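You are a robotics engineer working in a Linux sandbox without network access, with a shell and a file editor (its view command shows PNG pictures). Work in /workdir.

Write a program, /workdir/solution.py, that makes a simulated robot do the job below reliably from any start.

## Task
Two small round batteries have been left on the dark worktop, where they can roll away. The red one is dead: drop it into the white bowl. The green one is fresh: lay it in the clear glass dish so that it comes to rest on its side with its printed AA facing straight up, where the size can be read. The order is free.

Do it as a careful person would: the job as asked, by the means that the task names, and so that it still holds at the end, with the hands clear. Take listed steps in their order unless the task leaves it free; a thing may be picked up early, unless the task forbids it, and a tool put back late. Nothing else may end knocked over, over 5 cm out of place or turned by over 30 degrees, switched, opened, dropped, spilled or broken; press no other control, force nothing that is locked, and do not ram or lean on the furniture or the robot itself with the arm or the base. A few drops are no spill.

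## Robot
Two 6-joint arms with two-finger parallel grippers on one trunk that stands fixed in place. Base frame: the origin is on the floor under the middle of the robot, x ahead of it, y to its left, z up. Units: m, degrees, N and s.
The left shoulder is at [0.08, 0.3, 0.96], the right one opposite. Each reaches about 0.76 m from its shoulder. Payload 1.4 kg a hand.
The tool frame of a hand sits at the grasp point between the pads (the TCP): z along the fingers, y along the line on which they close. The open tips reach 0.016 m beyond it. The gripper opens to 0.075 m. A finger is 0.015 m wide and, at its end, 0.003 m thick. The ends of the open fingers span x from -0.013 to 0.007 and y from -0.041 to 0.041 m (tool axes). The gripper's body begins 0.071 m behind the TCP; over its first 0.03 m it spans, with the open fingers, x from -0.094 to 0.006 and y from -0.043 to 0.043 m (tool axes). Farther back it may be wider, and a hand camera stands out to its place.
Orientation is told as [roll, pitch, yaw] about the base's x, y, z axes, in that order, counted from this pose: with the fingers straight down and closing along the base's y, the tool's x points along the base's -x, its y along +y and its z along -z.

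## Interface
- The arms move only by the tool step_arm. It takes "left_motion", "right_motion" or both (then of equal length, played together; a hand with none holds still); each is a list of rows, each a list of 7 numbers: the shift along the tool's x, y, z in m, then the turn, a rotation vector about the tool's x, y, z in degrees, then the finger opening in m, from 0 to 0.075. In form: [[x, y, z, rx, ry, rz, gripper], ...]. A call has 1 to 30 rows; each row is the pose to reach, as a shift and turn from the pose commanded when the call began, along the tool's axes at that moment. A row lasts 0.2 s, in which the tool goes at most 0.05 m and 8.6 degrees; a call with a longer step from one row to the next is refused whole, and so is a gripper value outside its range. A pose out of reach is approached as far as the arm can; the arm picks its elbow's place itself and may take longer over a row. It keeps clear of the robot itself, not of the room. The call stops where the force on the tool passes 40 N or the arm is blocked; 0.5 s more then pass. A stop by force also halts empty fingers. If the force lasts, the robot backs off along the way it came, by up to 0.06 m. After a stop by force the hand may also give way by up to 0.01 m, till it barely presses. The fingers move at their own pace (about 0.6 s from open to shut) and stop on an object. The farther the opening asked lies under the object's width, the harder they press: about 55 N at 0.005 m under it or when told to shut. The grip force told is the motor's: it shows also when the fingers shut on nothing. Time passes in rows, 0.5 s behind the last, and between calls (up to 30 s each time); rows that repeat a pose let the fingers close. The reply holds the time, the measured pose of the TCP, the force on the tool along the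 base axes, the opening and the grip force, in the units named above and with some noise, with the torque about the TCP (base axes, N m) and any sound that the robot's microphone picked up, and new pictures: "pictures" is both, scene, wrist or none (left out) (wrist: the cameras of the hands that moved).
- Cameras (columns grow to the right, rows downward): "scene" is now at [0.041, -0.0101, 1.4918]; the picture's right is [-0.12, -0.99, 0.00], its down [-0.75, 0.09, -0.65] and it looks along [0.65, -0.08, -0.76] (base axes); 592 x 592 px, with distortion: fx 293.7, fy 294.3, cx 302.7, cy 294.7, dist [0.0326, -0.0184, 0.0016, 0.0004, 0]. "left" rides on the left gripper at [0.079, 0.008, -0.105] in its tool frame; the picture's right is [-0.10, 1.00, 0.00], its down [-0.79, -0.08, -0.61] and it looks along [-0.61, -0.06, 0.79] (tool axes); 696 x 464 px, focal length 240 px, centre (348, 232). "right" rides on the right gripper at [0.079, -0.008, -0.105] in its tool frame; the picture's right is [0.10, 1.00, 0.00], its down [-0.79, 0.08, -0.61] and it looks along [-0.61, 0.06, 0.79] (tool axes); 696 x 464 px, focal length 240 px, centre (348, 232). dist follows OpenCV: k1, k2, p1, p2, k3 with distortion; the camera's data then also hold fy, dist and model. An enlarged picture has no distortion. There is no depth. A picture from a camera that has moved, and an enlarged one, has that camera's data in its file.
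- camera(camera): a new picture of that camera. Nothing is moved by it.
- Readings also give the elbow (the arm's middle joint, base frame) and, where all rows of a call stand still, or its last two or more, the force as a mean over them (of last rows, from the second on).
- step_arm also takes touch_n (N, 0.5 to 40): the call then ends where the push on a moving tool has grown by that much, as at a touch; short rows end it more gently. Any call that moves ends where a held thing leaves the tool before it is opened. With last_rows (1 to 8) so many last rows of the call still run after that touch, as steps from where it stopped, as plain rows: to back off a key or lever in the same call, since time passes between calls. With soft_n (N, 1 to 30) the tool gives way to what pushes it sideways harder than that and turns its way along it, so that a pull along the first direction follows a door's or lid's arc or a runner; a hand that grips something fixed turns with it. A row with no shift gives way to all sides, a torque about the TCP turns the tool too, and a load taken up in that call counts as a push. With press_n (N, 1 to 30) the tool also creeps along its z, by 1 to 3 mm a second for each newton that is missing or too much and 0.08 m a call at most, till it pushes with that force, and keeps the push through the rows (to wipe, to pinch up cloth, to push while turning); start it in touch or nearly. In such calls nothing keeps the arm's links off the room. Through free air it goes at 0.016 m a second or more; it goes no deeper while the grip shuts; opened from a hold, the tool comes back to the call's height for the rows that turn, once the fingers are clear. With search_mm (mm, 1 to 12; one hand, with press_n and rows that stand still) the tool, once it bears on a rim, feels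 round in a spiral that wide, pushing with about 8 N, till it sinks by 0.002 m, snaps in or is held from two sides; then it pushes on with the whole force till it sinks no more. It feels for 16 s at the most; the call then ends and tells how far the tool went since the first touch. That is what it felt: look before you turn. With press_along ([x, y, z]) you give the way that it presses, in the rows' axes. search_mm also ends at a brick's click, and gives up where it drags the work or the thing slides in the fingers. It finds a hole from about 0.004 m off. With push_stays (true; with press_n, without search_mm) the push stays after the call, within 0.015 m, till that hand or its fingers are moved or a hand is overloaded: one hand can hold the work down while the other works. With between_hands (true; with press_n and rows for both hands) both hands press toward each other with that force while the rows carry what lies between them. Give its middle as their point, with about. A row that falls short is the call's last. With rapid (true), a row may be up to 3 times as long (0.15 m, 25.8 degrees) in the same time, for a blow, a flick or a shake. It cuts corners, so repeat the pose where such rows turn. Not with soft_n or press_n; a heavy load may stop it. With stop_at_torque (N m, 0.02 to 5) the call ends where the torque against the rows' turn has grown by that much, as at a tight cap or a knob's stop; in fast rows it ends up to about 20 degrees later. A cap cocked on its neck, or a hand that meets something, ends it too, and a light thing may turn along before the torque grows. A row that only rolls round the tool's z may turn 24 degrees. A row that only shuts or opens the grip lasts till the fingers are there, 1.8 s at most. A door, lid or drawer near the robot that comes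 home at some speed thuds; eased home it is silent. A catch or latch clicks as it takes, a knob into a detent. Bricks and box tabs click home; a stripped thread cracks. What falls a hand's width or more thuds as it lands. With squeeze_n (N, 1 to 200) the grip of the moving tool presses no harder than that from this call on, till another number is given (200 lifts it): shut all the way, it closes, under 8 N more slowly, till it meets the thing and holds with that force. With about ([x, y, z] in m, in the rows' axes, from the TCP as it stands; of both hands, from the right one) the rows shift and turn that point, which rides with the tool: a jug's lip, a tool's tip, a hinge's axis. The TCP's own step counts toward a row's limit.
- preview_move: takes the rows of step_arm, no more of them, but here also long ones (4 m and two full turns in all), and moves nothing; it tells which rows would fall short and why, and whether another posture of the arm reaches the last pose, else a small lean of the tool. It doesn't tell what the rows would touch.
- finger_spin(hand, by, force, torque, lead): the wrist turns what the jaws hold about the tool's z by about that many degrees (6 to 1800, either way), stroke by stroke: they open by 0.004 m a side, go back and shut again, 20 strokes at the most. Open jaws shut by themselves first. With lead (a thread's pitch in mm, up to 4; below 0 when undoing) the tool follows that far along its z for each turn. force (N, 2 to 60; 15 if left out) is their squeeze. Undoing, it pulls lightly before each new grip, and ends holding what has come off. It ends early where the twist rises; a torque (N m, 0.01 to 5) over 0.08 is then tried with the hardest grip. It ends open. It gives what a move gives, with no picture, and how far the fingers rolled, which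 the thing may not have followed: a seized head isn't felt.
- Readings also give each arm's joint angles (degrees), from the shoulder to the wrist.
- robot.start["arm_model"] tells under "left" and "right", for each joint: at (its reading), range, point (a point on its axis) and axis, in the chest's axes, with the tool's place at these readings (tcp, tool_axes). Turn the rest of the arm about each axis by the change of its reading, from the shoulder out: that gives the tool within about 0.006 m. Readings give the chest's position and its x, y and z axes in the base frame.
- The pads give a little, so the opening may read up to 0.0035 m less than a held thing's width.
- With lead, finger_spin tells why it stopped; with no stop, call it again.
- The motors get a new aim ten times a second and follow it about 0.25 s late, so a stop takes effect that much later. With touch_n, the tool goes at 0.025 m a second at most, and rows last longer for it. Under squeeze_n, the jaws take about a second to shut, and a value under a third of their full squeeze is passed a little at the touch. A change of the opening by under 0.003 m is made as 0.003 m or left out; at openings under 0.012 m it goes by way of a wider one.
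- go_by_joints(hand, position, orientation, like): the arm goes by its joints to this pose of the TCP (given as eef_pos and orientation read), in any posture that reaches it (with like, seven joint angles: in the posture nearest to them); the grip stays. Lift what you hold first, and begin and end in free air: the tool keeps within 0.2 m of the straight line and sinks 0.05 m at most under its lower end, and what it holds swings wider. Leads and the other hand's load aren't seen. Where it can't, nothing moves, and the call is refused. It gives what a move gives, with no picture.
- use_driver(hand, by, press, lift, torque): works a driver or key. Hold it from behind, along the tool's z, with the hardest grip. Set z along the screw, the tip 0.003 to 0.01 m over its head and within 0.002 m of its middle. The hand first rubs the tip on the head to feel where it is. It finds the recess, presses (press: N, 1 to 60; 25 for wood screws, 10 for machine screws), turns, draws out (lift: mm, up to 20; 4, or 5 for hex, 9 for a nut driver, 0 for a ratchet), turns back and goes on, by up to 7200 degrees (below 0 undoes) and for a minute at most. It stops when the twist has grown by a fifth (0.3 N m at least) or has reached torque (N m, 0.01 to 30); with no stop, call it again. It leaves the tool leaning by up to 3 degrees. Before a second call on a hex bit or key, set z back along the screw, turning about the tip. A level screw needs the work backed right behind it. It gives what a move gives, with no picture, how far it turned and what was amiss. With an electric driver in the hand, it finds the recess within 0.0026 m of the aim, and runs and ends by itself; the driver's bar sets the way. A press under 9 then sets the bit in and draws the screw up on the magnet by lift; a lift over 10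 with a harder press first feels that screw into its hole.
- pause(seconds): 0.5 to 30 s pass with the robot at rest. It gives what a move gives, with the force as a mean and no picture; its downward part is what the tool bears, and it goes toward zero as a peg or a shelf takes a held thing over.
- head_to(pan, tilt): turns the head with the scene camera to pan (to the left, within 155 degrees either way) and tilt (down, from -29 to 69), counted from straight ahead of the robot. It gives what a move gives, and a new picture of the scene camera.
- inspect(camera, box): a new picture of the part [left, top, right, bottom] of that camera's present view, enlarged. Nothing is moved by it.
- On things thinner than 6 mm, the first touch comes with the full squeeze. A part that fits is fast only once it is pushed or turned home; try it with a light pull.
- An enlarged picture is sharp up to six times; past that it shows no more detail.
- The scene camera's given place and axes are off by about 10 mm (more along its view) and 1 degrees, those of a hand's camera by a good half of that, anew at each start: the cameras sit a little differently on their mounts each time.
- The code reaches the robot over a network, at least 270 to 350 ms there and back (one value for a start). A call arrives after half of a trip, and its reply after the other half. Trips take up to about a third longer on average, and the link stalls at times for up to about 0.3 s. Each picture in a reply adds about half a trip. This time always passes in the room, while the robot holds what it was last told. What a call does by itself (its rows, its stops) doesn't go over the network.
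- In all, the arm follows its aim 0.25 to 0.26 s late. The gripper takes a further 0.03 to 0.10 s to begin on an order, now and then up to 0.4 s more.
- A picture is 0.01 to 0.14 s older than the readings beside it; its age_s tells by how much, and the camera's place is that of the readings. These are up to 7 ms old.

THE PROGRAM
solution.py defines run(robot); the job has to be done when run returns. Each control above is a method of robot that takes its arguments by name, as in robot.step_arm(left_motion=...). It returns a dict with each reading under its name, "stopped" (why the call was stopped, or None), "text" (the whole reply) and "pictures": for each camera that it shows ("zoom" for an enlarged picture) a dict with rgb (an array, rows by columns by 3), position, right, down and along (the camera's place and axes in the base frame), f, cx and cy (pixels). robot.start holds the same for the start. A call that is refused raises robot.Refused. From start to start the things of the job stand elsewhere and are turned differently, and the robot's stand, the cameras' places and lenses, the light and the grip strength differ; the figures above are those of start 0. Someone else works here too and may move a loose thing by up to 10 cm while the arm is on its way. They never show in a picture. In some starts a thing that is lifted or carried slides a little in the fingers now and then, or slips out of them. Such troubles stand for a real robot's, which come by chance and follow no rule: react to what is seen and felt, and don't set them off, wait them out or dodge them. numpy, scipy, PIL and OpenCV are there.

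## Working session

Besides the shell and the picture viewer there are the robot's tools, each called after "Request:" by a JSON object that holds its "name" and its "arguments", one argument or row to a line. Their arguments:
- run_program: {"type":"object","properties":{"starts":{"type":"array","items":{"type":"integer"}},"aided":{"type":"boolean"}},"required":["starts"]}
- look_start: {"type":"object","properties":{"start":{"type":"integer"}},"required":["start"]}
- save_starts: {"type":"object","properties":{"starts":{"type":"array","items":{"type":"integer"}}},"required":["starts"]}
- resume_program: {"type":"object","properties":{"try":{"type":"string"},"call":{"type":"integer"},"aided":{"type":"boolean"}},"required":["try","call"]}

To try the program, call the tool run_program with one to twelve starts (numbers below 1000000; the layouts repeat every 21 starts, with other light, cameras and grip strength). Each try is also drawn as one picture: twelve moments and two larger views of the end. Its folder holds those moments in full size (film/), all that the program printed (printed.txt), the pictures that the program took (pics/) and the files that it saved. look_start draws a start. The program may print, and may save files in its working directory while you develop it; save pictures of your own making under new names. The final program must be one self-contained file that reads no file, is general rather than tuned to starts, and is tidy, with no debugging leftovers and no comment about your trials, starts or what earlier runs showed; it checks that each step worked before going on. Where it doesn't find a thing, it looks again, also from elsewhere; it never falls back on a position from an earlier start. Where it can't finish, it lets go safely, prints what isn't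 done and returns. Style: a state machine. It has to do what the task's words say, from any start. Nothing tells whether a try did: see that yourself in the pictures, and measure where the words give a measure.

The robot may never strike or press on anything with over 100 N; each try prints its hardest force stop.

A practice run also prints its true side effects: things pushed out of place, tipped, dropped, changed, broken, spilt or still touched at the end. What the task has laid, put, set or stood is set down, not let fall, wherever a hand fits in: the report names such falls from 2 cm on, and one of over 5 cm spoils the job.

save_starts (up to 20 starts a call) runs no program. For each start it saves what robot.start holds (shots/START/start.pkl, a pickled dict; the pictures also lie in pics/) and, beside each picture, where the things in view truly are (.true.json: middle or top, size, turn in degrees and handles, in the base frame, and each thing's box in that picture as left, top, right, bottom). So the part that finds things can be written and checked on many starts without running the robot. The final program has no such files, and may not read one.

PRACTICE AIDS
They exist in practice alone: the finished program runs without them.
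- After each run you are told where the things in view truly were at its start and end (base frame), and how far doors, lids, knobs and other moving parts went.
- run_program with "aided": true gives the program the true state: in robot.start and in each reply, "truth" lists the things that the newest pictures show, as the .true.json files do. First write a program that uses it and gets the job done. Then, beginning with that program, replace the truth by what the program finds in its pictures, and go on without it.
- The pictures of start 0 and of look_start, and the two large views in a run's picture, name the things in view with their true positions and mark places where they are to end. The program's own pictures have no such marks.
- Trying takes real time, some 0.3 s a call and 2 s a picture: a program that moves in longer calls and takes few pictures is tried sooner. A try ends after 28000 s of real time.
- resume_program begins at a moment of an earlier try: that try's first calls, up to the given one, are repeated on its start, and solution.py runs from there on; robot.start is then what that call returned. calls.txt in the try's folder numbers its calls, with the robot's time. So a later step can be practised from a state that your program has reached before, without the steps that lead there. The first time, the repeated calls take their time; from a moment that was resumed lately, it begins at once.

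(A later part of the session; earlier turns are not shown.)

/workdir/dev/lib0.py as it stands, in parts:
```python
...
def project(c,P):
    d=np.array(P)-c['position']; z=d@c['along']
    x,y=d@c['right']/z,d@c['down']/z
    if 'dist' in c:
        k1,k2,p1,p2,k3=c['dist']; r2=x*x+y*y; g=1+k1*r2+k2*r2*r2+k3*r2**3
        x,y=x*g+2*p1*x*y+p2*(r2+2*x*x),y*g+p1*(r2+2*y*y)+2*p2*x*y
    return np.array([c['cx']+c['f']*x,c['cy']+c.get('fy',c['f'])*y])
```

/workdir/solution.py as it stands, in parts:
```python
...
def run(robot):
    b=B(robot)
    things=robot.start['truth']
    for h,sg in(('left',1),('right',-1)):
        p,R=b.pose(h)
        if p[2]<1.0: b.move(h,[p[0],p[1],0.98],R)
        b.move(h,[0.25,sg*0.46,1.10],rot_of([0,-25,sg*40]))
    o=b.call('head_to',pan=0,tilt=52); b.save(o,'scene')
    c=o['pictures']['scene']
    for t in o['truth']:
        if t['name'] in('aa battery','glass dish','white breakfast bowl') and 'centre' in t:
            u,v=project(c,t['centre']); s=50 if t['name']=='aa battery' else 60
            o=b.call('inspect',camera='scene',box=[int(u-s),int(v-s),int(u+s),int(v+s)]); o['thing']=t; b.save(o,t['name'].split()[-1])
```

Request:
{"name": "run_program", "arguments": {
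  "starts": [21,22,23,24,25,26,27,28,29,30,31],
  "aided": true
}}

```text
start 21: the program ran to its end; ended at 12 s after 9 calls; force stops 0; side effects: none; picture: runs/004_start21/film.png
truly, at the start (base frame, m): aa battery middle [0.597, -0.011, 0.912], turned -85.0 degrees; glass dish top [0.539, -0.312, 0.91], turned 112.0 degrees; aa battery middle [0.443, 0.003, 0.912], turned -140.0 degrees; bowl top [0.485, 0.251, 0.912], turned -5.0 degrees; white breakfast bowl middle [0.485, 0.251, 0.936], turned -5.0 degrees; glass dish middle [0.539, -0.312, 0.928], turned 112.0 degrees; coffee tally sheet middle [0.56, -0.475, 0.905], its own corners [[0.421, -0.375, 0.905], [0.429, -0.585, 0.905], [0.699, -0.575, 0.905], [0.691, -0.365, 0.906]], 100% lying open; pen middle [0.578, -0.449, 0.909], turned -165.0 degrees; oven temperature dial middle [0.369, 0.63, 0.805], turned to -0.0 degrees (shut 0.0, open 260.0); mild coffee pod middle [0.667, -0.112, 0.922], turned 176.0 degrees; drip grid middle [0.723, -0.275, 0.925], turned -90.0 degrees; red onion middle [0.497, -0.667, 0.963], turned -50.0 degrees; cutlery drawer middle [0.618, -0.015, 0.792], slid to 0.0 (shut 0.0, open 0.44); mild coffee pod middle [0.666, -0.057, 0.922], turned 178.0 degrees; red onion middle [0.464, -0.712, 0.947], turned 155.0 degrees
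truly, at the end (base frame, m): aa battery middle [0.597, -0.011, 0.912], turned -85.0 degrees; glass dish top [0.539, -0.312, 0.91], turned 112.0 degrees; aa battery middle [0.443, 0.003, 0.912], turned -140.0 degrees; bowl top [0.485, 0.251, 0.912], turned -5.0 degrees; white breakfast bowl middle [0.485, 0.251, 0.936], turned -5.0 degrees; red onion middle [0.497, -0.667, 0.963], turned -50.0 degrees; oven temperature dial middle [0.369, 0.63, 0.805], turned to -0.0 degrees (shut 0.0, open 260.0); red onion middle [0.464, -0.712, 0.947], turned 155.0 degrees; coffee tally sheet middle [0.56, -0.475, 0.905], its own corners [[0.421, -0.375, 0.905], [0.429, -0.585, 0.905], [0.699, -0.575, 0.905], [0.691, -0.365, 0.906]], 100% lying open; glass dish middle [0.539, -0.312, 0.928], turned 112.0 degrees; pen middle [0.578, -0.449, 0.909], turned -165.0 degrees; red onion middle [0.463, -0.759, 0.986], turned -152.0 degrees; red onion middle [0.525, -0.708, 0.938], turned -7.0 degrees; yellow onion middle [0.564, -0.669, 0.946], turned -81.0 degrees; red onion middle [0.526, -0.744, 0.985], turned 141.0 degrees; yellow onion middle [0.442, -0.79, 0.939], turned -176.0 degrees
truly, parts that move: oven temperature dial turns from 0 (shut) to 260 (open) degrees: -0 at the start, -0 to -0 on the way, -0 at the end; cutlery drawer slides from 0 (shut) to 440 (open) mm: 0 at the start, 0 to 0 on the way, 0 at the end
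left t 1.5 err [-2.2 -0.1 -5.1] [-0.   0.8  0.1] F [0.2, 0.8, -1.9] w 0.075 0.0 q [-0.3, 4.0, 0.0, 101.7, 74.5, 89.7, -0.2] None
left t 4.0 err [ 0.2 -0.4 -1. ] [-0.1  0.  -0.2] F [0.4, -0.2, -3.4] w 0.075 0.0 q [-40.1, -12.3, 0.0, 88.2, 79.1, 89.8, -0.2] None
right t 5.7 err [-0.9  0.5 -3.2] [-0.   0.8  0.1] F [-1.0, -0.5, -1.6] w 0.075 0.0 q [0.5, 4.3, 0.0, 100.9, 75.4, 89.6, -0.2] None
right t 8.1 err [-0.6 -1.  -1.9] [ 0.3 -0.2 -0.3] F [0.2, 0.3, -1.4] w 0.075 0.0 q [-40.6, -12.2, 0.0, 88.4, 79.0, 89.6, -0.1] None

start 22: the program ran to its end; ended at 12 s after 9 calls; force stops 0; side effects: none; picture: runs/004_start22/film.png
truly, at the start (base frame, m): aa battery middle [0.506, -0.115, 0.912], turned -100.0 degrees; glass dish top [0.487, -0.312, 0.91], turned -150.0 degrees; aa battery middle [0.572, -0.066, 0.912], turned 132.0 degrees; bowl top [0.446, 0.198, 0.912], turned 147.0 degrees; glass dish middle [0.487, -0.312, 0.928], turned -150.0 degrees; oven temperature dial middle [0.369, 0.53, 0.805], turned to -0.0 degrees (shut 0.0, open 260.0); white breakfast bowl middle [0.446, 0.198, 0.936], turned 147.0 degrees; mild coffee pod middle [0.667, -0.212, 0.922], turned 176.0 degrees; cutlery drawer middle [0.618, -0.115, 0.792], slid to 0.0 (shut 0.0, open 0.44); pen middle [0.578, -0.549, 0.909], turned -165.0 degrees; coffee tally sheet middle [0.56, -0.575, 0.905], its own corners [[0.421, -0.475, 0.905], [0.429, -0.685, 0.905], [0.699, -0.675, 0.905], [0.691, -0.465, 0.906]], 100% lying open; mild coffee pod middle [0.666, -0.157, 0.922], turned 178.0 degrees; drip grid middle [0.723, -0.375, 0.925], turned -90.0 degrees; long coffee pod middle [0.724, -0.212, 0.922], turned 178.0 degrees; long coffee pod middle [0.725, -0.158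, 0.922], turned -177.0 degrees
truly, at the end (base frame, m): aa battery middle [0.506, -0.115, 0.912], turned -100.0 degrees; glass dish top [0.487, -0.312, 0.91], turned -150.0 degrees; aa battery middle [0.572, -0.066, 0.912], turned 132.0 degrees; bowl top [0.446, 0.198, 0.912], turned 147.0 degrees; oven temperature dial middle [0.369, 0.53, 0.805], turned to -0.0 degrees (shut 0.0, open 260.0); glass dish middle [0.487, -0.312, 0.928], turned -150.0 degrees; white breakfast bowl middle [0.446, 0.198, 0.936], turned 147.0 degrees; coffee tally sheet middle [0.56, -0.575, 0.905], its own corners [[0.421, -0.475, 0.905], [0.429, -0.685, 0.905], [0.699, -0.675, 0.905], [0.691, -0.465, 0.906]], 100% lying open; pen middle [0.578, -0.549, 0.909], turned -165.0 degrees; red onion middle [0.497, -0.767, 0.963], turned -50.0 degrees; red onion middle [0.464, -0.812, 0.947], turned 155.0 degrees
truly, parts that move: oven temperature dial turns from 0 (shut) to 260 (open) degrees: -0 at the start, -0 to -0 on the way, -0 at the end; cutlery drawer slides from 0 (shut) to 440 (open) mm: 0 at the start, 0 to 0 on the way, 0 at the end
left t 1.6 err [-0.6 -1.1 -4.1] [-0.3  0.8 -0.1] F [-0.6, 0.7, -1.8] w 0.0749 0.0 q [-15.3, 3.6, 0.0, 101.9, 75.1, 89.3, -16.1] None
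left t 4.0 err [-0.3  0.8  0. ] [ 0.3 -0.1 -0.2] F [0.1, -0.8, -2.5] w 0.0749 0.0 q [-40.3, -12.5, 0.0, 88.3, 78.9, 89.9, -0.5] None
right t 5.7 err [-2.8  0.  -3.4] [-0.   0.9 -0. ] F [-2.2, 0.2, -2.1] w 0.0749 0.0 q [0.0, 4.0, 0.0, 101.3, 75.6, 89.6, -0.4] None
right t 8.2 err [ 1.4 -1.1  0.8] [-0.1 -0.5 -0.3] F [4.2, -0.3, 2.1] w 0.0749 0.0 q [-40.2, -12.2, 0.0, 87.9, 78.9, 89.8, 0.2] None

start 23: the program ran to its end; ended at 12 s after 8 calls; force stops 0; side effects: none; picture: runs/004_start23/film.png
truly, at the start (base frame, m): aa battery middle [0.412, 0.035, 0.912], turned -164.0 degrees; glass dish top [0.479, -0.196, 0.91], turned 81.0 degrees; aa battery middle [0.469, 0.132, 0.912], turned 50.0 degrees; bowl top [0.629, 0.217, 0.912], turned -96.0 degrees; glass dish middle [0.479, -0.196, 0.928], turned 81.0 degrees; coffee tally sheet middle [0.56, -0.425, 0.905], its own corners [[0.421, -0.325, 0.905], [0.429, -0.535, 0.905], [0.699, -0.525, 0.905], [0.691, -0.315, 0.906]], 100% lying open; pen middle [0.578, -0.399, 0.909], turned -165.0 degrees; white breakfast bowl middle [0.629, 0.217, 0.936], turned -96.0 degrees; red onion middle [0.497, -0.617, 0.963], turned -50.0 degrees; yellow onion middle [0.564, -0.619, 0.946], turned -81.0 degrees; cutlery drawer middle [0.618, 0.035, 0.792], slid to 0.0 (shut 0.0, open 0.44); red onion middle [0.525, -0.658, 0.938], turned -7.0 degrees; drip grid middle [0.723, -0.225, 0.925], turned -90.0 degrees; mild coffee pod middle [0.667, -0.062, 0.922], turned 176.0 degrees; snack bar middle [0.445, -0.62, 0.629], turned -88.0 degrees; snack bar middle [0.445, -0.619, 0.609], turned -90.0 degrees
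truly, at the end (base frame, m): aa battery middle [0.412, 0.035, 0.912], turned -164.0 degrees; glass dish top [0.479, -0.196, 0.91], turned 81.0 degrees; aa battery middle [0.469, 0.132, 0.912], turned 50.0 degrees; bowl top [0.629, 0.217, 0.912], turned -96.0 degrees; red onion middle [0.497, -0.617, 0.963], turned -50.0 degrees; red onion middle [0.464, -0.662, 0.947], turned 155.0 degrees; red onion middle [0.463, -0.709, 0.986], turned -152.0 degrees; coffee tally sheet middle [0.56, -0.425, 0.905], its own corners [[0.421, -0.325, 0.905], [0.429, -0.535, 0.905], [0.699, -0.525, 0.905], [0.691, -0.315, 0.906]], 100% lying open; yellow onion middle [0.442, -0.74, 0.939], turned -176.0 degrees; red onion middle [0.525, -0.658, 0.938], turned -7.0 degrees; red onion middle [0.526, -0.694, 0.985], turned 141.0 degrees; yellow onion middle [0.564, -0.619, 0.946], turned -81.0 degrees; oven temperature dial middle [0.369, 0.68, 0.805], turned to -0.0 degrees (shut 0.0, open 260.0); red onion middle [0.498, -0.709, 0.937], turned -118.0 degrees; pen middle [0.578, -0.399, 0.909], turned -165.0 degrees; glass dish middle [0.479, -0.196, 0.928], turned 81.0 degrees
truly, parts that move: cutlery drawer slides from 0 (shut) to 440 (open) mm: 0 at the start, 0 to 0 on the way, 0 at the end; oven temperature dial turns from 0 (shut) to 260 (open) degrees: -0 at the start, -0 to -0 on the way, -0 at the end
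left t 1.6 err [ 0.8  0.5 -3.7] [-0.   0.7 -0. ] F [1.5, 0.6, -1.4] w 0.0749 0.0 q [-0.4, 4.5, 0.0, 100.8, 74.8, 90.4, -0.2] None
left t 4.0 err [-1.4  0.4  0. ] [-0.1 -0.1 -0.1] F [-0.2, -2.1, -4.8] w 0.0749 0.1 q [-40.5, -12.4, 0.0, 88.1, 79.3, 89.7, -0.5] None
right t 5.7 err [-0.1  0.1 -4.4] [-0.   0.6  0. ] F [2.4, 0.0, 0.2] w 0.0749 0.0 q [0.3, 4.3, 0.0, 101.2, 74.9, 90.3, -0.3] None
right t 8.1 err [-1.4 -2.1  2.1] [ 0.1 -0.3 -0.4] F [1.0, -0.1, -2.2] w 0.0749 0.0 q [-40.9, -12.0, 0.0, 87.3, 79.6, 89.5, -0.4] None

start 24: the program ran to its end; ended at 11 s after 8 calls; force stops 0; side effects: none; picture: runs/004_start24/film.png
truly, at the start (base frame, m): aa battery middle [0.439, 0.058, 0.912], turned 58.0 degrees; glass dish top [0.486, -0.189, 0.91], turned 147.0 degrees; aa battery middle [0.603, 0.15, 0.912], turned -36.0 degrees; bowl top [0.516, 0.284, 0.912], turned 140.0 degrees; glass dish middle [0.486, -0.189, 0.928], turned 147.0 degrees; white breakfast bowl middle [0.516, 0.284, 0.936], turned 140.0 degrees; coffee tally sheet middle [0.56, -0.425, 0.905], its own corners [[0.421, -0.325, 0.905], [0.429, -0.535, 0.905], [0.699, -0.525, 0.905], [0.691, -0.315, 0.906]], 100% lying open; pen middle [0.578, -0.399, 0.909], turned -165.0 degrees; red onion middle [0.497, -0.617, 0.963], turned -50.0 degrees; red onion middle [0.464, -0.662, 0.947], turned 155.0 degrees; yellow onion middle [0.564, -0.619, 0.946], turned -81.0 degrees; cutlery drawer middle [0.618, 0.035, 0.792], slid to 0.0 (shut 0.0, open 0.44); red onion middle [0.525, -0.658, 0.938], turned -7.0 degrees; drip grid middle [0.723, -0.225, 0.925], turned -90.0 degrees; snack bar middle [0.445, -0.62, 0.629], turned -88.0 degrees; mild coffee pod middle [0.667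, -0.062, 0.922], turned 176.0 degrees
truly, at the end (base frame, m): aa battery middle [0.439, 0.058, 0.912], turned 58.0 degrees; glass dish top [0.486, -0.189, 0.91], turned 147.0 degrees; aa battery middle [0.603, 0.15, 0.912], turned -36.0 degrees; bowl top [0.516, 0.284, 0.912], turned 140.0 degrees; red onion middle [0.497, -0.617, 0.963], turned -50.0 degrees; red onion middle [0.464, -0.662, 0.947], turned 155.0 degrees; red onion middle [0.463, -0.709, 0.986], turned -152.0 degrees; white breakfast bowl middle [0.516, 0.284, 0.936], turned 140.0 degrees; coffee tally sheet middle [0.56, -0.425, 0.905], its own corners [[0.421, -0.325, 0.905], [0.429, -0.535, 0.905], [0.699, -0.525, 0.905], [0.691, -0.315, 0.906]], 100% lying open; yellow onion middle [0.442, -0.74, 0.939], turned -176.0 degrees; red onion middle [0.525, -0.658, 0.938], turned -7.0 degrees; red onion middle [0.526, -0.694, 0.985], turned 141.0 degrees; yellow onion middle [0.564, -0.619, 0.946], turned -81.0 degrees; oven temperature dial middle [0.369, 0.68, 0.805], turned to -0.0 degrees (shut 0.0, open 260.0); red onion middle [0.498, -0.709, 0.937], turned -118.0 degrees; pen middle [0.578, -0.399, 0.909], turned -165.0 degrees
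truly, parts that move: cutlery drawer slides from 0 (shut) to 440 (open) mm: 0 at the start, 0 to 0 on the way, 0 at the end; oven temperature dial turns from 0 (shut) to 260 (open) degrees: -0 at the start, -0 to -0 on the way, -0 at the end
left t 1.6 err [-1.2  0.5 -4.6] [-0.   0.8  0.1] F [0.0, -0.2, -1.8] w 0.075 0.0 q [-0.4, 4.2, 0.0, 101.4, 74.7, 90.4, -0.2] None
left t 4.0 err [-1.5 -0.5  1.1] [ 0.1 -0.3 -0.1] F [-0.3, -0.9, -3.2] w 0.075 0.0 q [-40.4, -12.7, 0.0, 88.1, 79.3, 89.6, -0.4] None
right t 5.7 err [-1.8  0.2 -4.8] [ 0.   0.7 -0.1] F [0.1, 0.5, -1.4] w 0.075 0.0 q [-0.3, 4.1, 0.0, 101.5, 74.8, 90.4, -0.3] None
right t 8.1 err [-0.1 -1.   1.3] [ 0.1 -0.3 -0.1] F [-0.2, 0.4, -2.2] w 0.075 0.0 q [-40.6, -12.1, 0.0, 87.5, 79.5, 89.5, -0.4] None

start 25: the program ran to its end; ended at 12 s after 8 calls; force stops 0; side effects: none; picture: runs/004_start25/film.png
truly, at the start (base frame, m): aa battery middle [0.506, -0.014, 0.912], turned -177.0 degrees; glass dish top [0.434, -0.17, 0.91], turned -90.0 degrees; aa battery middle [0.449, 0.086, 0.912], turned -165.0 degrees; bowl top [0.598, 0.124, 0.912], turned -84.0 degrees; glass dish middle [0.434, -0.17, 0.928], turned -90.0 degrees; coffee tally sheet middle [0.56, -0.475, 0.905], its own corners [[0.421, -0.375, 0.905], [0.429, -0.585, 0.905], [0.699, -0.575, 0.905], [0.691, -0.365, 0.906]], 100% lying open; pen middle [0.578, -0.449, 0.909], turned -165.0 degrees; white breakfast bowl middle [0.598, 0.124, 0.936], turned -84.0 degrees; oven temperature dial middle [0.369, 0.63, 0.805], turned to -0.0 degrees (shut 0.0, open 260.0); red onion middle [0.497, -0.667, 0.963], turned -50.0 degrees; red onion middle [0.464, -0.712, 0.947], turned 155.0 degrees; yellow onion middle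 [0.564, -0.669, 0.946], turned -81.0 degrees; red onion middle [0.525, -0.708, 0.938], turned -7.0 degrees; snack bar middle [0.445, -0.67, 0.629], turned -88.0 degrees; red onion middle [0.463, -0.759, 0.986], turned -152.0 degrees; snack bar middle [0.445, -0.669, 0.609], turned -90.0 degrees
truly, at the end (base frame, m): aa battery middle [0.506, -0.014, 0.912], turned -177.0 degrees; glass dish top [0.434, -0.17, 0.91], turned -90.0 degrees; aa battery middle [0.449, 0.086, 0.912], turned -165.0 degrees; bowl top [0.598, 0.124, 0.912], turned -84.0 degrees; red onion middle [0.497, -0.667, 0.963], turned -50.0 degrees; red onion middle [0.464, -0.712, 0.947], turned 155.0 degrees; oven temperature dial middle [0.369, 0.63, 0.805], turned to -0.0 degrees (shut 0.0, open 260.0); coffee tally sheet middle [0.56, -0.475, 0.905], its own corners [[0.421, -0.375, 0.905], [0.429, -0.585, 0.905], [0.699, -0.575, 0.905], [0.691, -0.365, 0.906]], 100% lying open; pen middle [0.578, -0.449, 0.909], turned -165.0 degrees; red onion middle [0.463, -0.759, 0.986], turned -152.0 degrees; glass dish middle [0.434, -0.17, 0.928], turned -90.0 degrees; red onion middle [0.525, -0.708, 0.938], turned -7.0 degrees; yellow onion middle [0.564, -0.669, 0.946], turned -81.0 degrees; red onion middle [0.526, -0.744, 0.985], turned 141.0 degrees; yellow onion middle [0.442, -0.79, 0.939], turned -176.0 degrees; red onion middle [0.413, -0.839, 0.947], turned -106.0 degrees
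truly, parts that move: oven temperature dial turns from 0 (shut) to 260 (open) degrees: -0 at the start, -0 to -0 on the way, -0 at the end
left t 1.6 err [-3.1 -0.7 -6.7] [0.  0.8 0. ] F [-0.7, 1.6, -1.9] w 0.0749 0.1 q [0.1, 3.8, 0.0, 102.3, 74.7, 89.7, -0.1] None
left t 4.1 err [-0.1 -1.7 -0.5] [-0.1 -0.3  0.1] F [2.0, 1.3, 1.7] w 0.0749 0.0 q [-40.0, -12.7, 0.0, 88.5, 79.1, 89.8, 0.2] None
right t 5.8 err [-1.7  0.4 -2.9] [ 0.3  0.8 -0.1] F [-0.9, 1.0, -2.6] w 0.0749 0.1 q [-15.5, 3.5, 0.0, 101.8, 75.4, 90.4, -16.0] None
right t 8.2 err [-0.2 -3.7 -2.8] [-0.1 -0.   0.5] F [0.9, 0.4, -1.6] w 0.0749 0.0 q [-40.9, -12.2, 0.0, 88.7, 78.4, 89.6, -1.2] None

start 26: the program ran to its end; ended at 9 s after 7 calls; force stops 0; side effects: none; picture: runs/004_start26/film.png
truly, at the start (base frame, m): aa battery middle [0.52, 0.069, 0.912], turned 97.0 degrees; glass dish top [0.391, -0.175, 0.91], turned 136.0 degrees; aa battery middle [0.427, 0.06, 0.912], turned -165.0 degrees; bowl top [0.357, 0.184, 0.912], turned -3.0 degrees; white breakfast bowl middle [0.357, 0.184, 0.936], turned -3.0 degrees; red onion middle [0.447, -0.617, 0.963], turned -50.0 degrees; red onion middle [0.414, -0.662, 0.947], turned 155.0 degrees; red onion middle [0.413, -0.709, 0.986], turned -152.0 degrees; coffee tally sheet middle [0.51, -0.425, 0.905], its own corners [[0.371, -0.325, 0.905], [0.379, -0.535, 0.905], [0.649, -0.525, 0.905], [0.641, -0.315, 0.906]], 100% lying open; red onion middle [0.475, -0.658, 0.938], turned -7.0 degrees; yellow onion middle [0.514, -0.619, 0.946], turned -81.0 degrees; yellow onion middle [0.392, -0.74, 0.939], turned -176.0 degrees; pen middle [0.528, -0.399, 0.909], turned -165.0 degrees; red onion middle [0.476, -0.694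, 0.985], turned 141.0 degrees; red onion middle [0.448, -0.709, 0.937], turned -118.0 degrees; glass dish middle [0.391, -0.175, 0.928], turned 136.0 degrees
truly, at the end (base frame, m): aa battery middle [0.52, 0.069, 0.912], turned 97.0 degrees; glass dish top [0.391, -0.175, 0.91], turned 136.0 degrees; aa battery middle [0.427, 0.06, 0.912], turned -165.0 degrees; bowl top [0.357, 0.184, 0.912], turned -3.0 degrees; red onion middle [0.447, -0.617, 0.963], turned -50.0 degrees; red onion middle [0.414, -0.662, 0.947], turned 155.0 degrees; red onion middle [0.413, -0.709, 0.986], turned -152.0 degrees; coffee tally sheet middle [0.51, -0.425, 0.905], its own corners [[0.371, -0.325, 0.905], [0.379, -0.535, 0.905], [0.649, -0.525, 0.905], [0.641, -0.315, 0.906]], 100% lying open; red onion middle [0.475, -0.658, 0.938], turned -7.0 degrees; red onion middle [0.476, -0.694, 0.985], turned 141.0 degrees; yellow onion middle [0.514, -0.619, 0.946], turned -81.0 degrees; pen middle [0.528, -0.399, 0.909], turned -165.0 degrees; yellow onion middle [0.392, -0.74, 0.939], turned -176.0 degrees; white breakfast bowl middle [0.357, 0.184, 0.936], turned -3.0 degrees; red onion middle [0.448, -0.709, 0.937], turned -118.0 degrees; glass dish middle [0.391, -0.175, 0.928], turned 136.0 degrees
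left t 2.4 err [-3.  -0.7 -2.6] [-0.4  1.1  0.4] F [0.6, -0.7, -0.9] w 0.0749 0.1 q [-40.1, -12.0, 0.0, 88.3, 79.9, 90.4, 0.1] None
right t 4.8 err [-0.5  1.5 -3.4] [0.8 0.5 0.5] F [1.0, -0.5, -0.5] w 0.0749 0.1 q [-40.1, -12.0, 0.0, 88.5, 79.5, 89.5, -0.5] None

start 27: the program ran to its end; ended at 9 s after 7 calls; force stops 0; side effects: none; picture: runs/004_start27/film.png
truly, at the start (base frame, m): aa battery middle [0.474, -0.017, 0.912], turned 111.0 degrees; glass dish top [0.425, -0.242, 0.91], turned -66.0 degrees; aa battery middle [0.576, 0.039, 0.912], turned -120.0 degrees; bowl top [0.468, 0.178, 0.912], turned -60.0 degrees; white breakfast bowl middle [0.468, 0.178, 0.936], turned -60.0 degrees; red onion middle [0.447, -0.667, 0.963], turned -50.0 degrees; coffee tally sheet middle [0.51, -0.475, 0.905], its own corners [[0.371, -0.375, 0.905], [0.379, -0.585, 0.905], [0.649, -0.575, 0.905], [0.641, -0.365, 0.906]], 100% lying open; glass dish middle [0.425, -0.242, 0.928], turned -66.0 degrees; red onion middle [0.414, -0.712, 0.947], turned 155.0 degrees; pen middle [0.528, -0.449, 0.909], turned -165.0 degrees; red onion middle [0.413, -0.759, 0.986], turned -152.0 degrees; red onion middle [0.475, -0.708, 0.938], turned -7.0 degrees; yellow onion middle [0.514, -0.669, 0.946], turned -81.0 degrees; red onion middle [0.476, -0.744, 0.985], turned 141.0 degrees; yellow onion middle [0.392, -0.79, 0.939], turned -176.0 degrees; red onion middle [0.448, -0.759, 0.937], turned -118.0 degrees
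truly, at the end (base frame, m): aa battery middle [0.474, -0.017, 0.912], turned 111.0 degrees; glass dish top [0.425, -0.242, 0.91], turned -66.0 degrees; aa battery middle [0.576, 0.039, 0.912], turned -120.0 degrees; bowl top [0.468, 0.178, 0.912], turned -60.0 degrees; red onion middle [0.447, -0.667, 0.963], turned -50.0 degrees; coffee tally sheet middle [0.51, -0.475, 0.905], its own corners [[0.371, -0.375, 0.905], [0.379, -0.585, 0.905], [0.649, -0.575, 0.905], [0.641, -0.365, 0.906]], 100% lying open; red onion middle [0.414, -0.712, 0.947], turned 155.0 degrees; glass dish middle [0.425, -0.242, 0.928], turned -66.0 degrees; pen middle [0.528, -0.449, 0.909], turned -165.0 degrees; oven temperature dial middle [0.319, 0.63, 0.805], turned to -0.0 degrees (shut 0.0, open 260.0); red onion middle [0.413, -0.759, 0.986], turned -152.0 degrees; yellow onion middle [0.514, -0.669, 0.946], turned -81.0 degrees; red onion middle [0.475, -0.708, 0.938], turned -7.0 degrees; red onion middle [0.476, -0.744, 0.985], turned 141.0 degrees; white breakfast bowl middle [0.468, 0.178, 0.936], turned -60.0 degrees; yellow onion middle [0.392, -0.79, 0.939], turned -176.0 degrees
truly, parts that move: oven temperature dial turns from 0 (shut) to 260 (open) degrees: -0 at the start, -0 to -0 on the way, -0 at the end
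left t 2.3 err [-1.1 -3.3 -2.7] [-0.7  1.3 -0.4] F [0.6, -0.7, -1.6] w 0.075 0.0 q [-39.5, -11.9, 0.0, 88.1, 80.2, 90.3, 0.0] None
right t 4.8 err [-0.5 -0.5 -2.2] [0.3 0.4 0.4] F [-0.7, 0.2, -0.9] w 0.075 0.2 q [-40.4, -12.0, 0.0, 88.3, 79.2, 89.6, -0.8] None

start 28: the program ran to its end; ended at 12 s after 8 calls; force stops 0; side effects: none; picture: runs/004_start28/film.png
truly, at the start (base frame, m): aa battery middle [0.443, 0.059, 0.912], turned -74.0 degrees; glass dish top [0.449, -0.135, 0.91], turned 30.0 degrees; aa battery middle [0.553, 0.098, 0.912], turned -38.0 degrees; bowl top [0.467, 0.279, 0.912], turned 97.0 degrees; white breakfast bowl middle [0.467, 0.279, 0.936], turned 97.0 degrees; glass dish middle [0.449, -0.135, 0.928], turned 30.0 degrees; coffee tally sheet middle [0.56, -0.425, 0.905], its own corners [[0.421, -0.325, 0.905], [0.429, -0.535, 0.905], [0.699, -0.525, 0.905], [0.691, -0.315, 0.906]], 100% lying open; pen middle [0.578, -0.399, 0.909], turned -165.0 degrees; cutlery drawer middle [0.618, 0.035, 0.792], slid to 0.0 (shut 0.0, open 0.44); yellow onion middle [0.564, -0.619, 0.946], turned -81.0 degrees; drip grid middle [0.723, -0.225, 0.925], turned -90.0 degrees; snack bar middle [0.445, -0.62, 0.629], turned -88.0 degrees; mild coffee pod middle [0.667, -0.062, 0.922], turned 176.0 degrees; snack bar middle [0.445, -0.619, 0.609], turned -90.0 degrees; mild coffee pod middle [0.666, -0.007, 0.922], turned 178.0 degrees; snack bar middle [0.487, -0.621, 0.629], turned -92.0 degrees
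truly, at the end (base frame, m): aa battery middle [0.443, 0.059, 0.912], turned -74.0 degrees; glass dish top [0.449, -0.135, 0.91], turned 30.0 degrees; aa battery middle [0.553, 0.098, 0.912], turned -38.0 degrees; bowl top [0.467, 0.279, 0.912], turned 97.0 degrees; red onion middle [0.497, -0.617, 0.963], turned -50.0 degrees; white breakfast bowl middle [0.467, 0.279, 0.936], turned 97.0 degrees; red onion middle [0.464, -0.662, 0.947], turned 155.0 degrees; red onion middle [0.463, -0.709, 0.986], turned -152.0 degrees; coffee tally sheet middle [0.56, -0.425, 0.905], its own corners [[0.421, -0.325, 0.905], [0.429, -0.535, 0.905], [0.699, -0.525, 0.905], [0.691, -0.315, 0.906]], 100% lying open; yellow onion middle [0.442, -0.74, 0.939], turned -176.0 degrees; red onion middle [0.525, -0.658, 0.938], turned -7.0 degrees; red onion middle [0.526, -0.694, 0.985], turned 141.0 degrees; yellow onion middle [0.564, -0.619, 0.946], turned -81.0 degrees; red onion middle [0.498, -0.709, 0.937], turned -118.0 degrees; pen middle [0.578, -0.399, 0.909], turned -165.0 degrees; oven temperature dial middle [0.369, 0.68, 0.805], turned to -0.0 degrees (shut 0.0, open 260.0)
truly, parts that move: cutlery drawer slides from 0 (shut) to 440 (open) mm: 0 at the start, 0 to 0 on the way, 0 at the end; oven temperature dial turns from 0 (shut) to 260 (open) degrees: -0 at the start, -0 to -0 on the way, -0 at the end
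left t 1.6 err [-0.9  1.  -5.3] [0.1 0.9 0.1] F [0.3, 0.5, -2.2] w 0.0752 0.0 q [10.8, 4.0, 0.0, 101.8, 74.9, 90.3, 10.9] None
left t 4.1 err [-1.1 -0.5  1.8] [-0.1 -0.7 -0.2] F [-2.2, 0.5, -2.8] w 0.0752 0.0 q [-40.6, -12.7, 0.0, 88.1, 79.2, 89.2, -0.5] None
right t 5.7 err [-1.6  0.  -4.9] [-0.   0.8 -0. ] F [-1.2, 0.2, -1.1] w 0.0752 0.1 q [-0.3, 4.2, 0.0, 101.5, 74.9, 90.3, -0.4] None
right t 8.2 err [ 0.8 -0.5  0.3] [ 0.  -0.4 -0.3] F [-0.8, 3.7, -4.9] w 0.0752 0.1 q [-40.3, -12.3, 0.0, 88.1, 78.9, 89.8, 0.1] None

start 29: the program ran to its end; ended at 9 s after 7 calls; force stops 0; side effects: none; picture: runs/004_start29/film.png
truly, at the start (base frame, m): aa battery middle [0.545, 0.012, 0.912], turned 155.0 degrees; glass dish top [0.431, -0.216, 0.91], turned -25.0 degrees; aa battery middle [0.471, -0.004, 0.912], turned 130.0 degrees; bowl top [0.391, 0.125, 0.912], turned 96.0 degrees; white breakfast bowl middle [0.391, 0.125, 0.936], turned 96.0 degrees; coffee tally sheet middle [0.51, -0.525, 0.905], its own corners [[0.371, -0.425, 0.905], [0.379, -0.635, 0.905], [0.649, -0.625, 0.905], [0.641, -0.415, 0.906]], 100% lying open; pen middle [0.528, -0.499, 0.909], turned -165.0 degrees; red onion middle [0.447, -0.717, 0.963], turned -50.0 degrees; glass dish middle [0.431, -0.216, 0.928], turned -25.0 degrees; red onion middle [0.414, -0.762, 0.947], turned 155.0 degrees; oven temperature dial middle [0.319, 0.58, 0.805], turned to -0.0 degrees (shut 0.0, open 260.0); yellow onion middle [0.514, -0.719, 0.946], turned -81.0 degrees; red onion middle [0.413, -0.809, 0.986], turned -152.0 degrees; red onion middle [0.475, -0.758, 0.938], turned -7.0 degrees; red onion middle [0.476, -0.794, 0.985], turned 141.0 degrees; red onion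 middle [0.448, -0.809, 0.937], turned -118.0 degrees
truly, at the end (base frame, m): aa battery middle [0.545, 0.012, 0.912], turned 155.0 degrees; glass dish top [0.431, -0.216, 0.91], turned -25.0 degrees; aa battery middle [0.471, -0.004, 0.912], turned 130.0 degrees; bowl top [0.391, 0.125, 0.912], turned 96.0 degrees; oven temperature dial middle [0.319, 0.58, 0.805], turned to -0.0 degrees (shut 0.0, open 260.0); coffee tally sheet middle [0.51, -0.525, 0.905], its own corners [[0.371, -0.425, 0.905], [0.379, -0.635, 0.905], [0.649, -0.625, 0.905], [0.641, -0.415, 0.906]], 100% lying open; pen middle [0.528, -0.499, 0.909], turned -165.0 degrees; red onion middle [0.447, -0.717, 0.963], turned -50.0 degrees; glass dish middle [0.431, -0.216, 0.928], turned -25.0 degrees; red onion middle [0.414, -0.762, 0.947], turned 155.0 degrees; white breakfast bowl middle [0.391, 0.125, 0.936], turned 96.0 degrees; yellow onion middle [0.514, -0.719, 0.946], turned -81.0 degrees; red onion middle [0.475, -0.758, 0.938], turned -7.0 degrees; red onion middle [0.476, -0.794, 0.985], turned 141.0 degrees; yellow onion middle [0.392, -0.84, 0.939], turned -176.0 degrees
truly, parts that move: oven temperature dial turns from 0 (shut) to 260 (open) degrees: -0 at the start, -0 to -0 on the way, -0 at the end
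left t 2.4 err [-1.5 -0.9 -5.4] [-1.   1.1  0.1] F [1.3, -1.8, -1.5] w 0.0749 0.0 q [-40.1, -11.8, 0.0, 88.7, 79.6, 90.0, 0.0] None
right t 4.8 err [-0.2  1.  -3.7] [0.8 0.8 0.4] F [0.0, -0.9, -0.3] w 0.0749 0.2 q [-40.1, -11.8, 0.0, 88.3, 79.5, 89.7, -0.4] None

start 30: the program ran to its end; ended at 12 s after 9 calls; force stops 0; side effects: none; picture: runs/004_start30/film.png
truly, at the start (base frame, m): aa battery middle [0.463, 0.005, 0.912], turned -35.0 degrees; glass dish top [0.483, -0.25, 0.91], turned 150.0 degrees; aa battery middle [0.586, -0.009, 0.912], turned 119.0 degrees; bowl top [0.483, 0.195, 0.912], turned 145.0 degrees; glass dish middle [0.483, -0.25, 0.928], turned 150.0 degrees; white breakfast bowl middle [0.483, 0.195, 0.936], turned 145.0 degrees; oven temperature dial middle [0.369, 0.63, 0.805], turned to -0.0 degrees (shut 0.0, open 260.0); coffee tally sheet middle [0.56, -0.475, 0.905], its own corners [[0.421, -0.375, 0.905], [0.429, -0.585, 0.905], [0.699, -0.575, 0.905], [0.691, -0.365, 0.906]], 100% lying open; pen middle [0.578, -0.449, 0.909], turned -165.0 degrees; mild coffee pod middle [0.667, -0.112, 0.922], turned 176.0 degrees; cutlery drawer middle [0.618, -0.015, 0.792], slid to 0.0 (shut 0.0, open 0.44); mild coffee pod middle [0.666, -0.057, 0.922], turned 178.0 degrees; drip grid middle [0.723, -0.275, 0.925], turned -90.0 degrees; long coffee pod middle [0.724, -0.112, 0.922], turned 178.0 degrees
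truly, at the end (base frame, m): aa battery middle [0.463, 0.005, 0.912], turned -35.0 degrees; glass dish top [0.483, -0.25, 0.91], turned 150.0 degrees; aa battery middle [0.586, -0.009, 0.912], turned 119.0 degrees; bowl top [0.483, 0.195, 0.912], turned 145.0 degrees; red onion middle [0.497, -0.667, 0.963], turned -50.0 degrees; oven temperature dial middle [0.369, 0.63, 0.805], turned to -0.0 degrees (shut 0.0, open 260.0); red onion middle [0.464, -0.712, 0.947], turned 155.0 degrees; glass dish middle [0.483, -0.25, 0.928], turned 150.0 degrees; coffee tally sheet middle [0.56, -0.475, 0.905], its own corners [[0.421, -0.375, 0.905], [0.429, -0.585, 0.905], [0.699, -0.575, 0.905], [0.691, -0.365, 0.906]], 100% lying open; red onion middle [0.463, -0.759, 0.986], turned -152.0 degrees; pen middle [0.578, -0.449, 0.909], turned -165.0 degrees; white breakfast bowl middle [0.483, 0.195, 0.936], turned 145.0 degrees; red onion middle [0.525, -0.708, 0.938], turned -7.0 degrees; yellow onion middle [0.564, -0.669, 0.946], turned -81.0 degrees; red onion middle [0.526, -0.744, 0.985], turned 141.0 degrees; yellow onion middle [0.442, -0.79, 0.939], turned -176.0 degrees
truly, parts that move: oven temperature dial turns from 0 (shut) to 260 (open) degrees: -0 at the start, -0 to -0 on the way, -0 at the end; cutlery drawer slides from 0 (shut) to 440 (open) mm: 0 at the start, 0 to 0 on the way, 0 at the end
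left t 1.6 err [-0.6  0.7 -4.6] [0.  0.8 0.1] F [-0.4, 0.0, -2.2] w 0.0749 0.0 q [-0.3, 4.3, 0.0, 101.3, 75.0, 90.4, -0.3] None
left t 4.1 err [-0.7  1.5  1. ] [-0.  -0.3  0.2] F [-0.7, -1.0, -3.7] w 0.0749 0.2 q [-40.6, -12.2, 0.0, 87.7, 79.3, 89.7, -0.3] None
right t 5.8 err [-1.8 -0.8 -3.6] [-0.1  0.7  0. ] F [-0.9, -0.4, -2.1] w 0.0749 0.0 q [10.8, 3.8, 0.0, 101.7, 75.7, 90.3, 10.9] None
right t 8.2 err [-0.8  0.7  0.6] [ 0.1 -0.2 -0.2] F [-0.9, 2.4, -4.8] w 0.0749 0.0 q [-40.3, -12.5, 0.0, 88.1, 79.3, 89.7, 0.0] None

start 31: the program ran to its end; ended at 9 s after 7 calls; force stops 0; side effects: none; picture: runs/004_start31/film.png
truly, at the start (base frame, m): aa battery middle [0.508, 0.073, 0.912], turned -75.0 degrees; glass dish top [0.4, -0.182, 0.91], turned 41.0 degrees; aa battery middle [0.363, 0.184, 0.912], turned 178.0 degrees; bowl top [0.484, 0.265, 0.912], turned 82.0 degrees; white breakfast bowl middle [0.484, 0.265, 0.936], turned 82.0 degrees; red onion middle [0.447, -0.617, 0.963], turned -50.0 degrees; red onion middle [0.414, -0.662, 0.947], turned 155.0 degrees; coffee tally sheet middle [0.51, -0.425, 0.905], its own corners [[0.371, -0.325, 0.905], [0.379, -0.535, 0.905], [0.649, -0.525, 0.905], [0.641, -0.315, 0.906]], 100% lying open; red onion middle [0.413, -0.709, 0.986], turned -152.0 degrees; pen middle [0.528, -0.399, 0.909], turned -165.0 degrees; red onion middle [0.475, -0.658, 0.938], turned -7.0 degrees; yellow onion middle [0.514, -0.619, 0.946], turned -81.0 degrees; glass dish middle [0.4, -0.182, 0.928], turned 41.0 degrees; yellow onion middle [0.392, -0.74, 0.939], turned -176.0 degrees; red onion middle [0.476, -0.694, 0.985], turned 141.0 degrees; red onion middle [0.448, -0.709, 0.937], turned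 -118.0 degrees
truly, at the end (base frame, m): aa battery middle [0.508, 0.073, 0.912], turned -75.0 degrees; glass dish top [0.4, -0.182, 0.91], turned 41.0 degrees; aa battery middle [0.363, 0.184, 0.912], turned 178.0 degrees; bowl top [0.484, 0.265, 0.912], turned 82.0 degrees; red onion middle [0.447, -0.617, 0.963], turned -50.0 degrees; red onion middle [0.414, -0.662, 0.947], turned 155.0 degrees; coffee tally sheet middle [0.51, -0.425, 0.905], its own corners [[0.371, -0.325, 0.905], [0.379, -0.535, 0.905], [0.649, -0.525, 0.905], [0.641, -0.315, 0.906]], 100% lying open; red onion middle [0.413, -0.709, 0.986], turned -152.0 degrees; pen middle [0.528, -0.399, 0.909], turned -165.0 degrees; red onion middle [0.475, -0.658, 0.938], turned -7.0 degrees; yellow onion middle [0.514, -0.619, 0.946], turned -81.0 degrees; glass dish middle [0.4, -0.182, 0.928], turned 41.0 degrees; red onion middle [0.476, -0.694, 0.985], turned 141.0 degrees; white breakfast bowl middle [0.484, 0.265, 0.936], turned 82.0 degrees; yellow onion middle [0.392, -0.74, 0.939], turned -176.0 degrees; red onion middle [0.448, -0.709, 0.937], turned -118.0 degrees
left t 2.4 err [ 0.   0.6 -4.3] [-0.7  1.   0. ] F [2.9, -0.3, 2.2] w 0.0751 0.0 q [-40.2, -11.6, 0.0, 88.3, 79.4, 90.1, -0.1] None
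right t 4.8 err [ 0.3  2.5 -4.2] [0.9 0.8 0.7] F [-1.2, 1.4, -4.1] w 0.0751 0.0 q [-39.8, -11.9, 0.0, 88.5, 79.5, 89.6, -0.4] None
```

```bash
cd /workdir; cat > /tmp/a.py <<'EOF'
exec(open('dev/lib0.py').read())
import glob
rows=[]
for d in sorted(glob.glob('runs/004_start*')):
    r=[]
    for f in sorted(glob.glob(d+'/*battery.pkl')):
        o=pickle.load(open(f,'rb')); c=o['pictures']['zoom']; t=o['thing']
        P=np.array(t['centre']); a=np.array([np.cos(np.radians(t['yaw'])),np.sin(np.radians(t['yaw'])),0])
        u=project(c,P); e=project(c,P+a*0.02)-u
        M=cv2.getRotationMatrix2D(tuple(u),np.degrees(np.arctan2(e[1],e[0])),1.8); M[:,2]+=np.array([200,90])-u
        im=cv2.warpAffine(c['rgb'][...,::-1],M,(400,180),flags=cv2.INTER_CUBIC)
        v=c['position']-P; s=np.cross([0,0,1],a)
        cv2.putText(im,f"{d[-2:]} view {np.degrees(np.arctan2(v@s,v[2])):.0f}",(3,14),0,0.5,(0,255,255))
        r.append(im)
    rows.append(np.hstack(r))
rows.append(rows[0]*0)
cv2.imwrite('pics/a.png',np.hstack([np.vstack(rows[:6]),np.vstack(rows[6:12])]))
EOF
python3 /tmp/a.py
```

```text
(no output)
```

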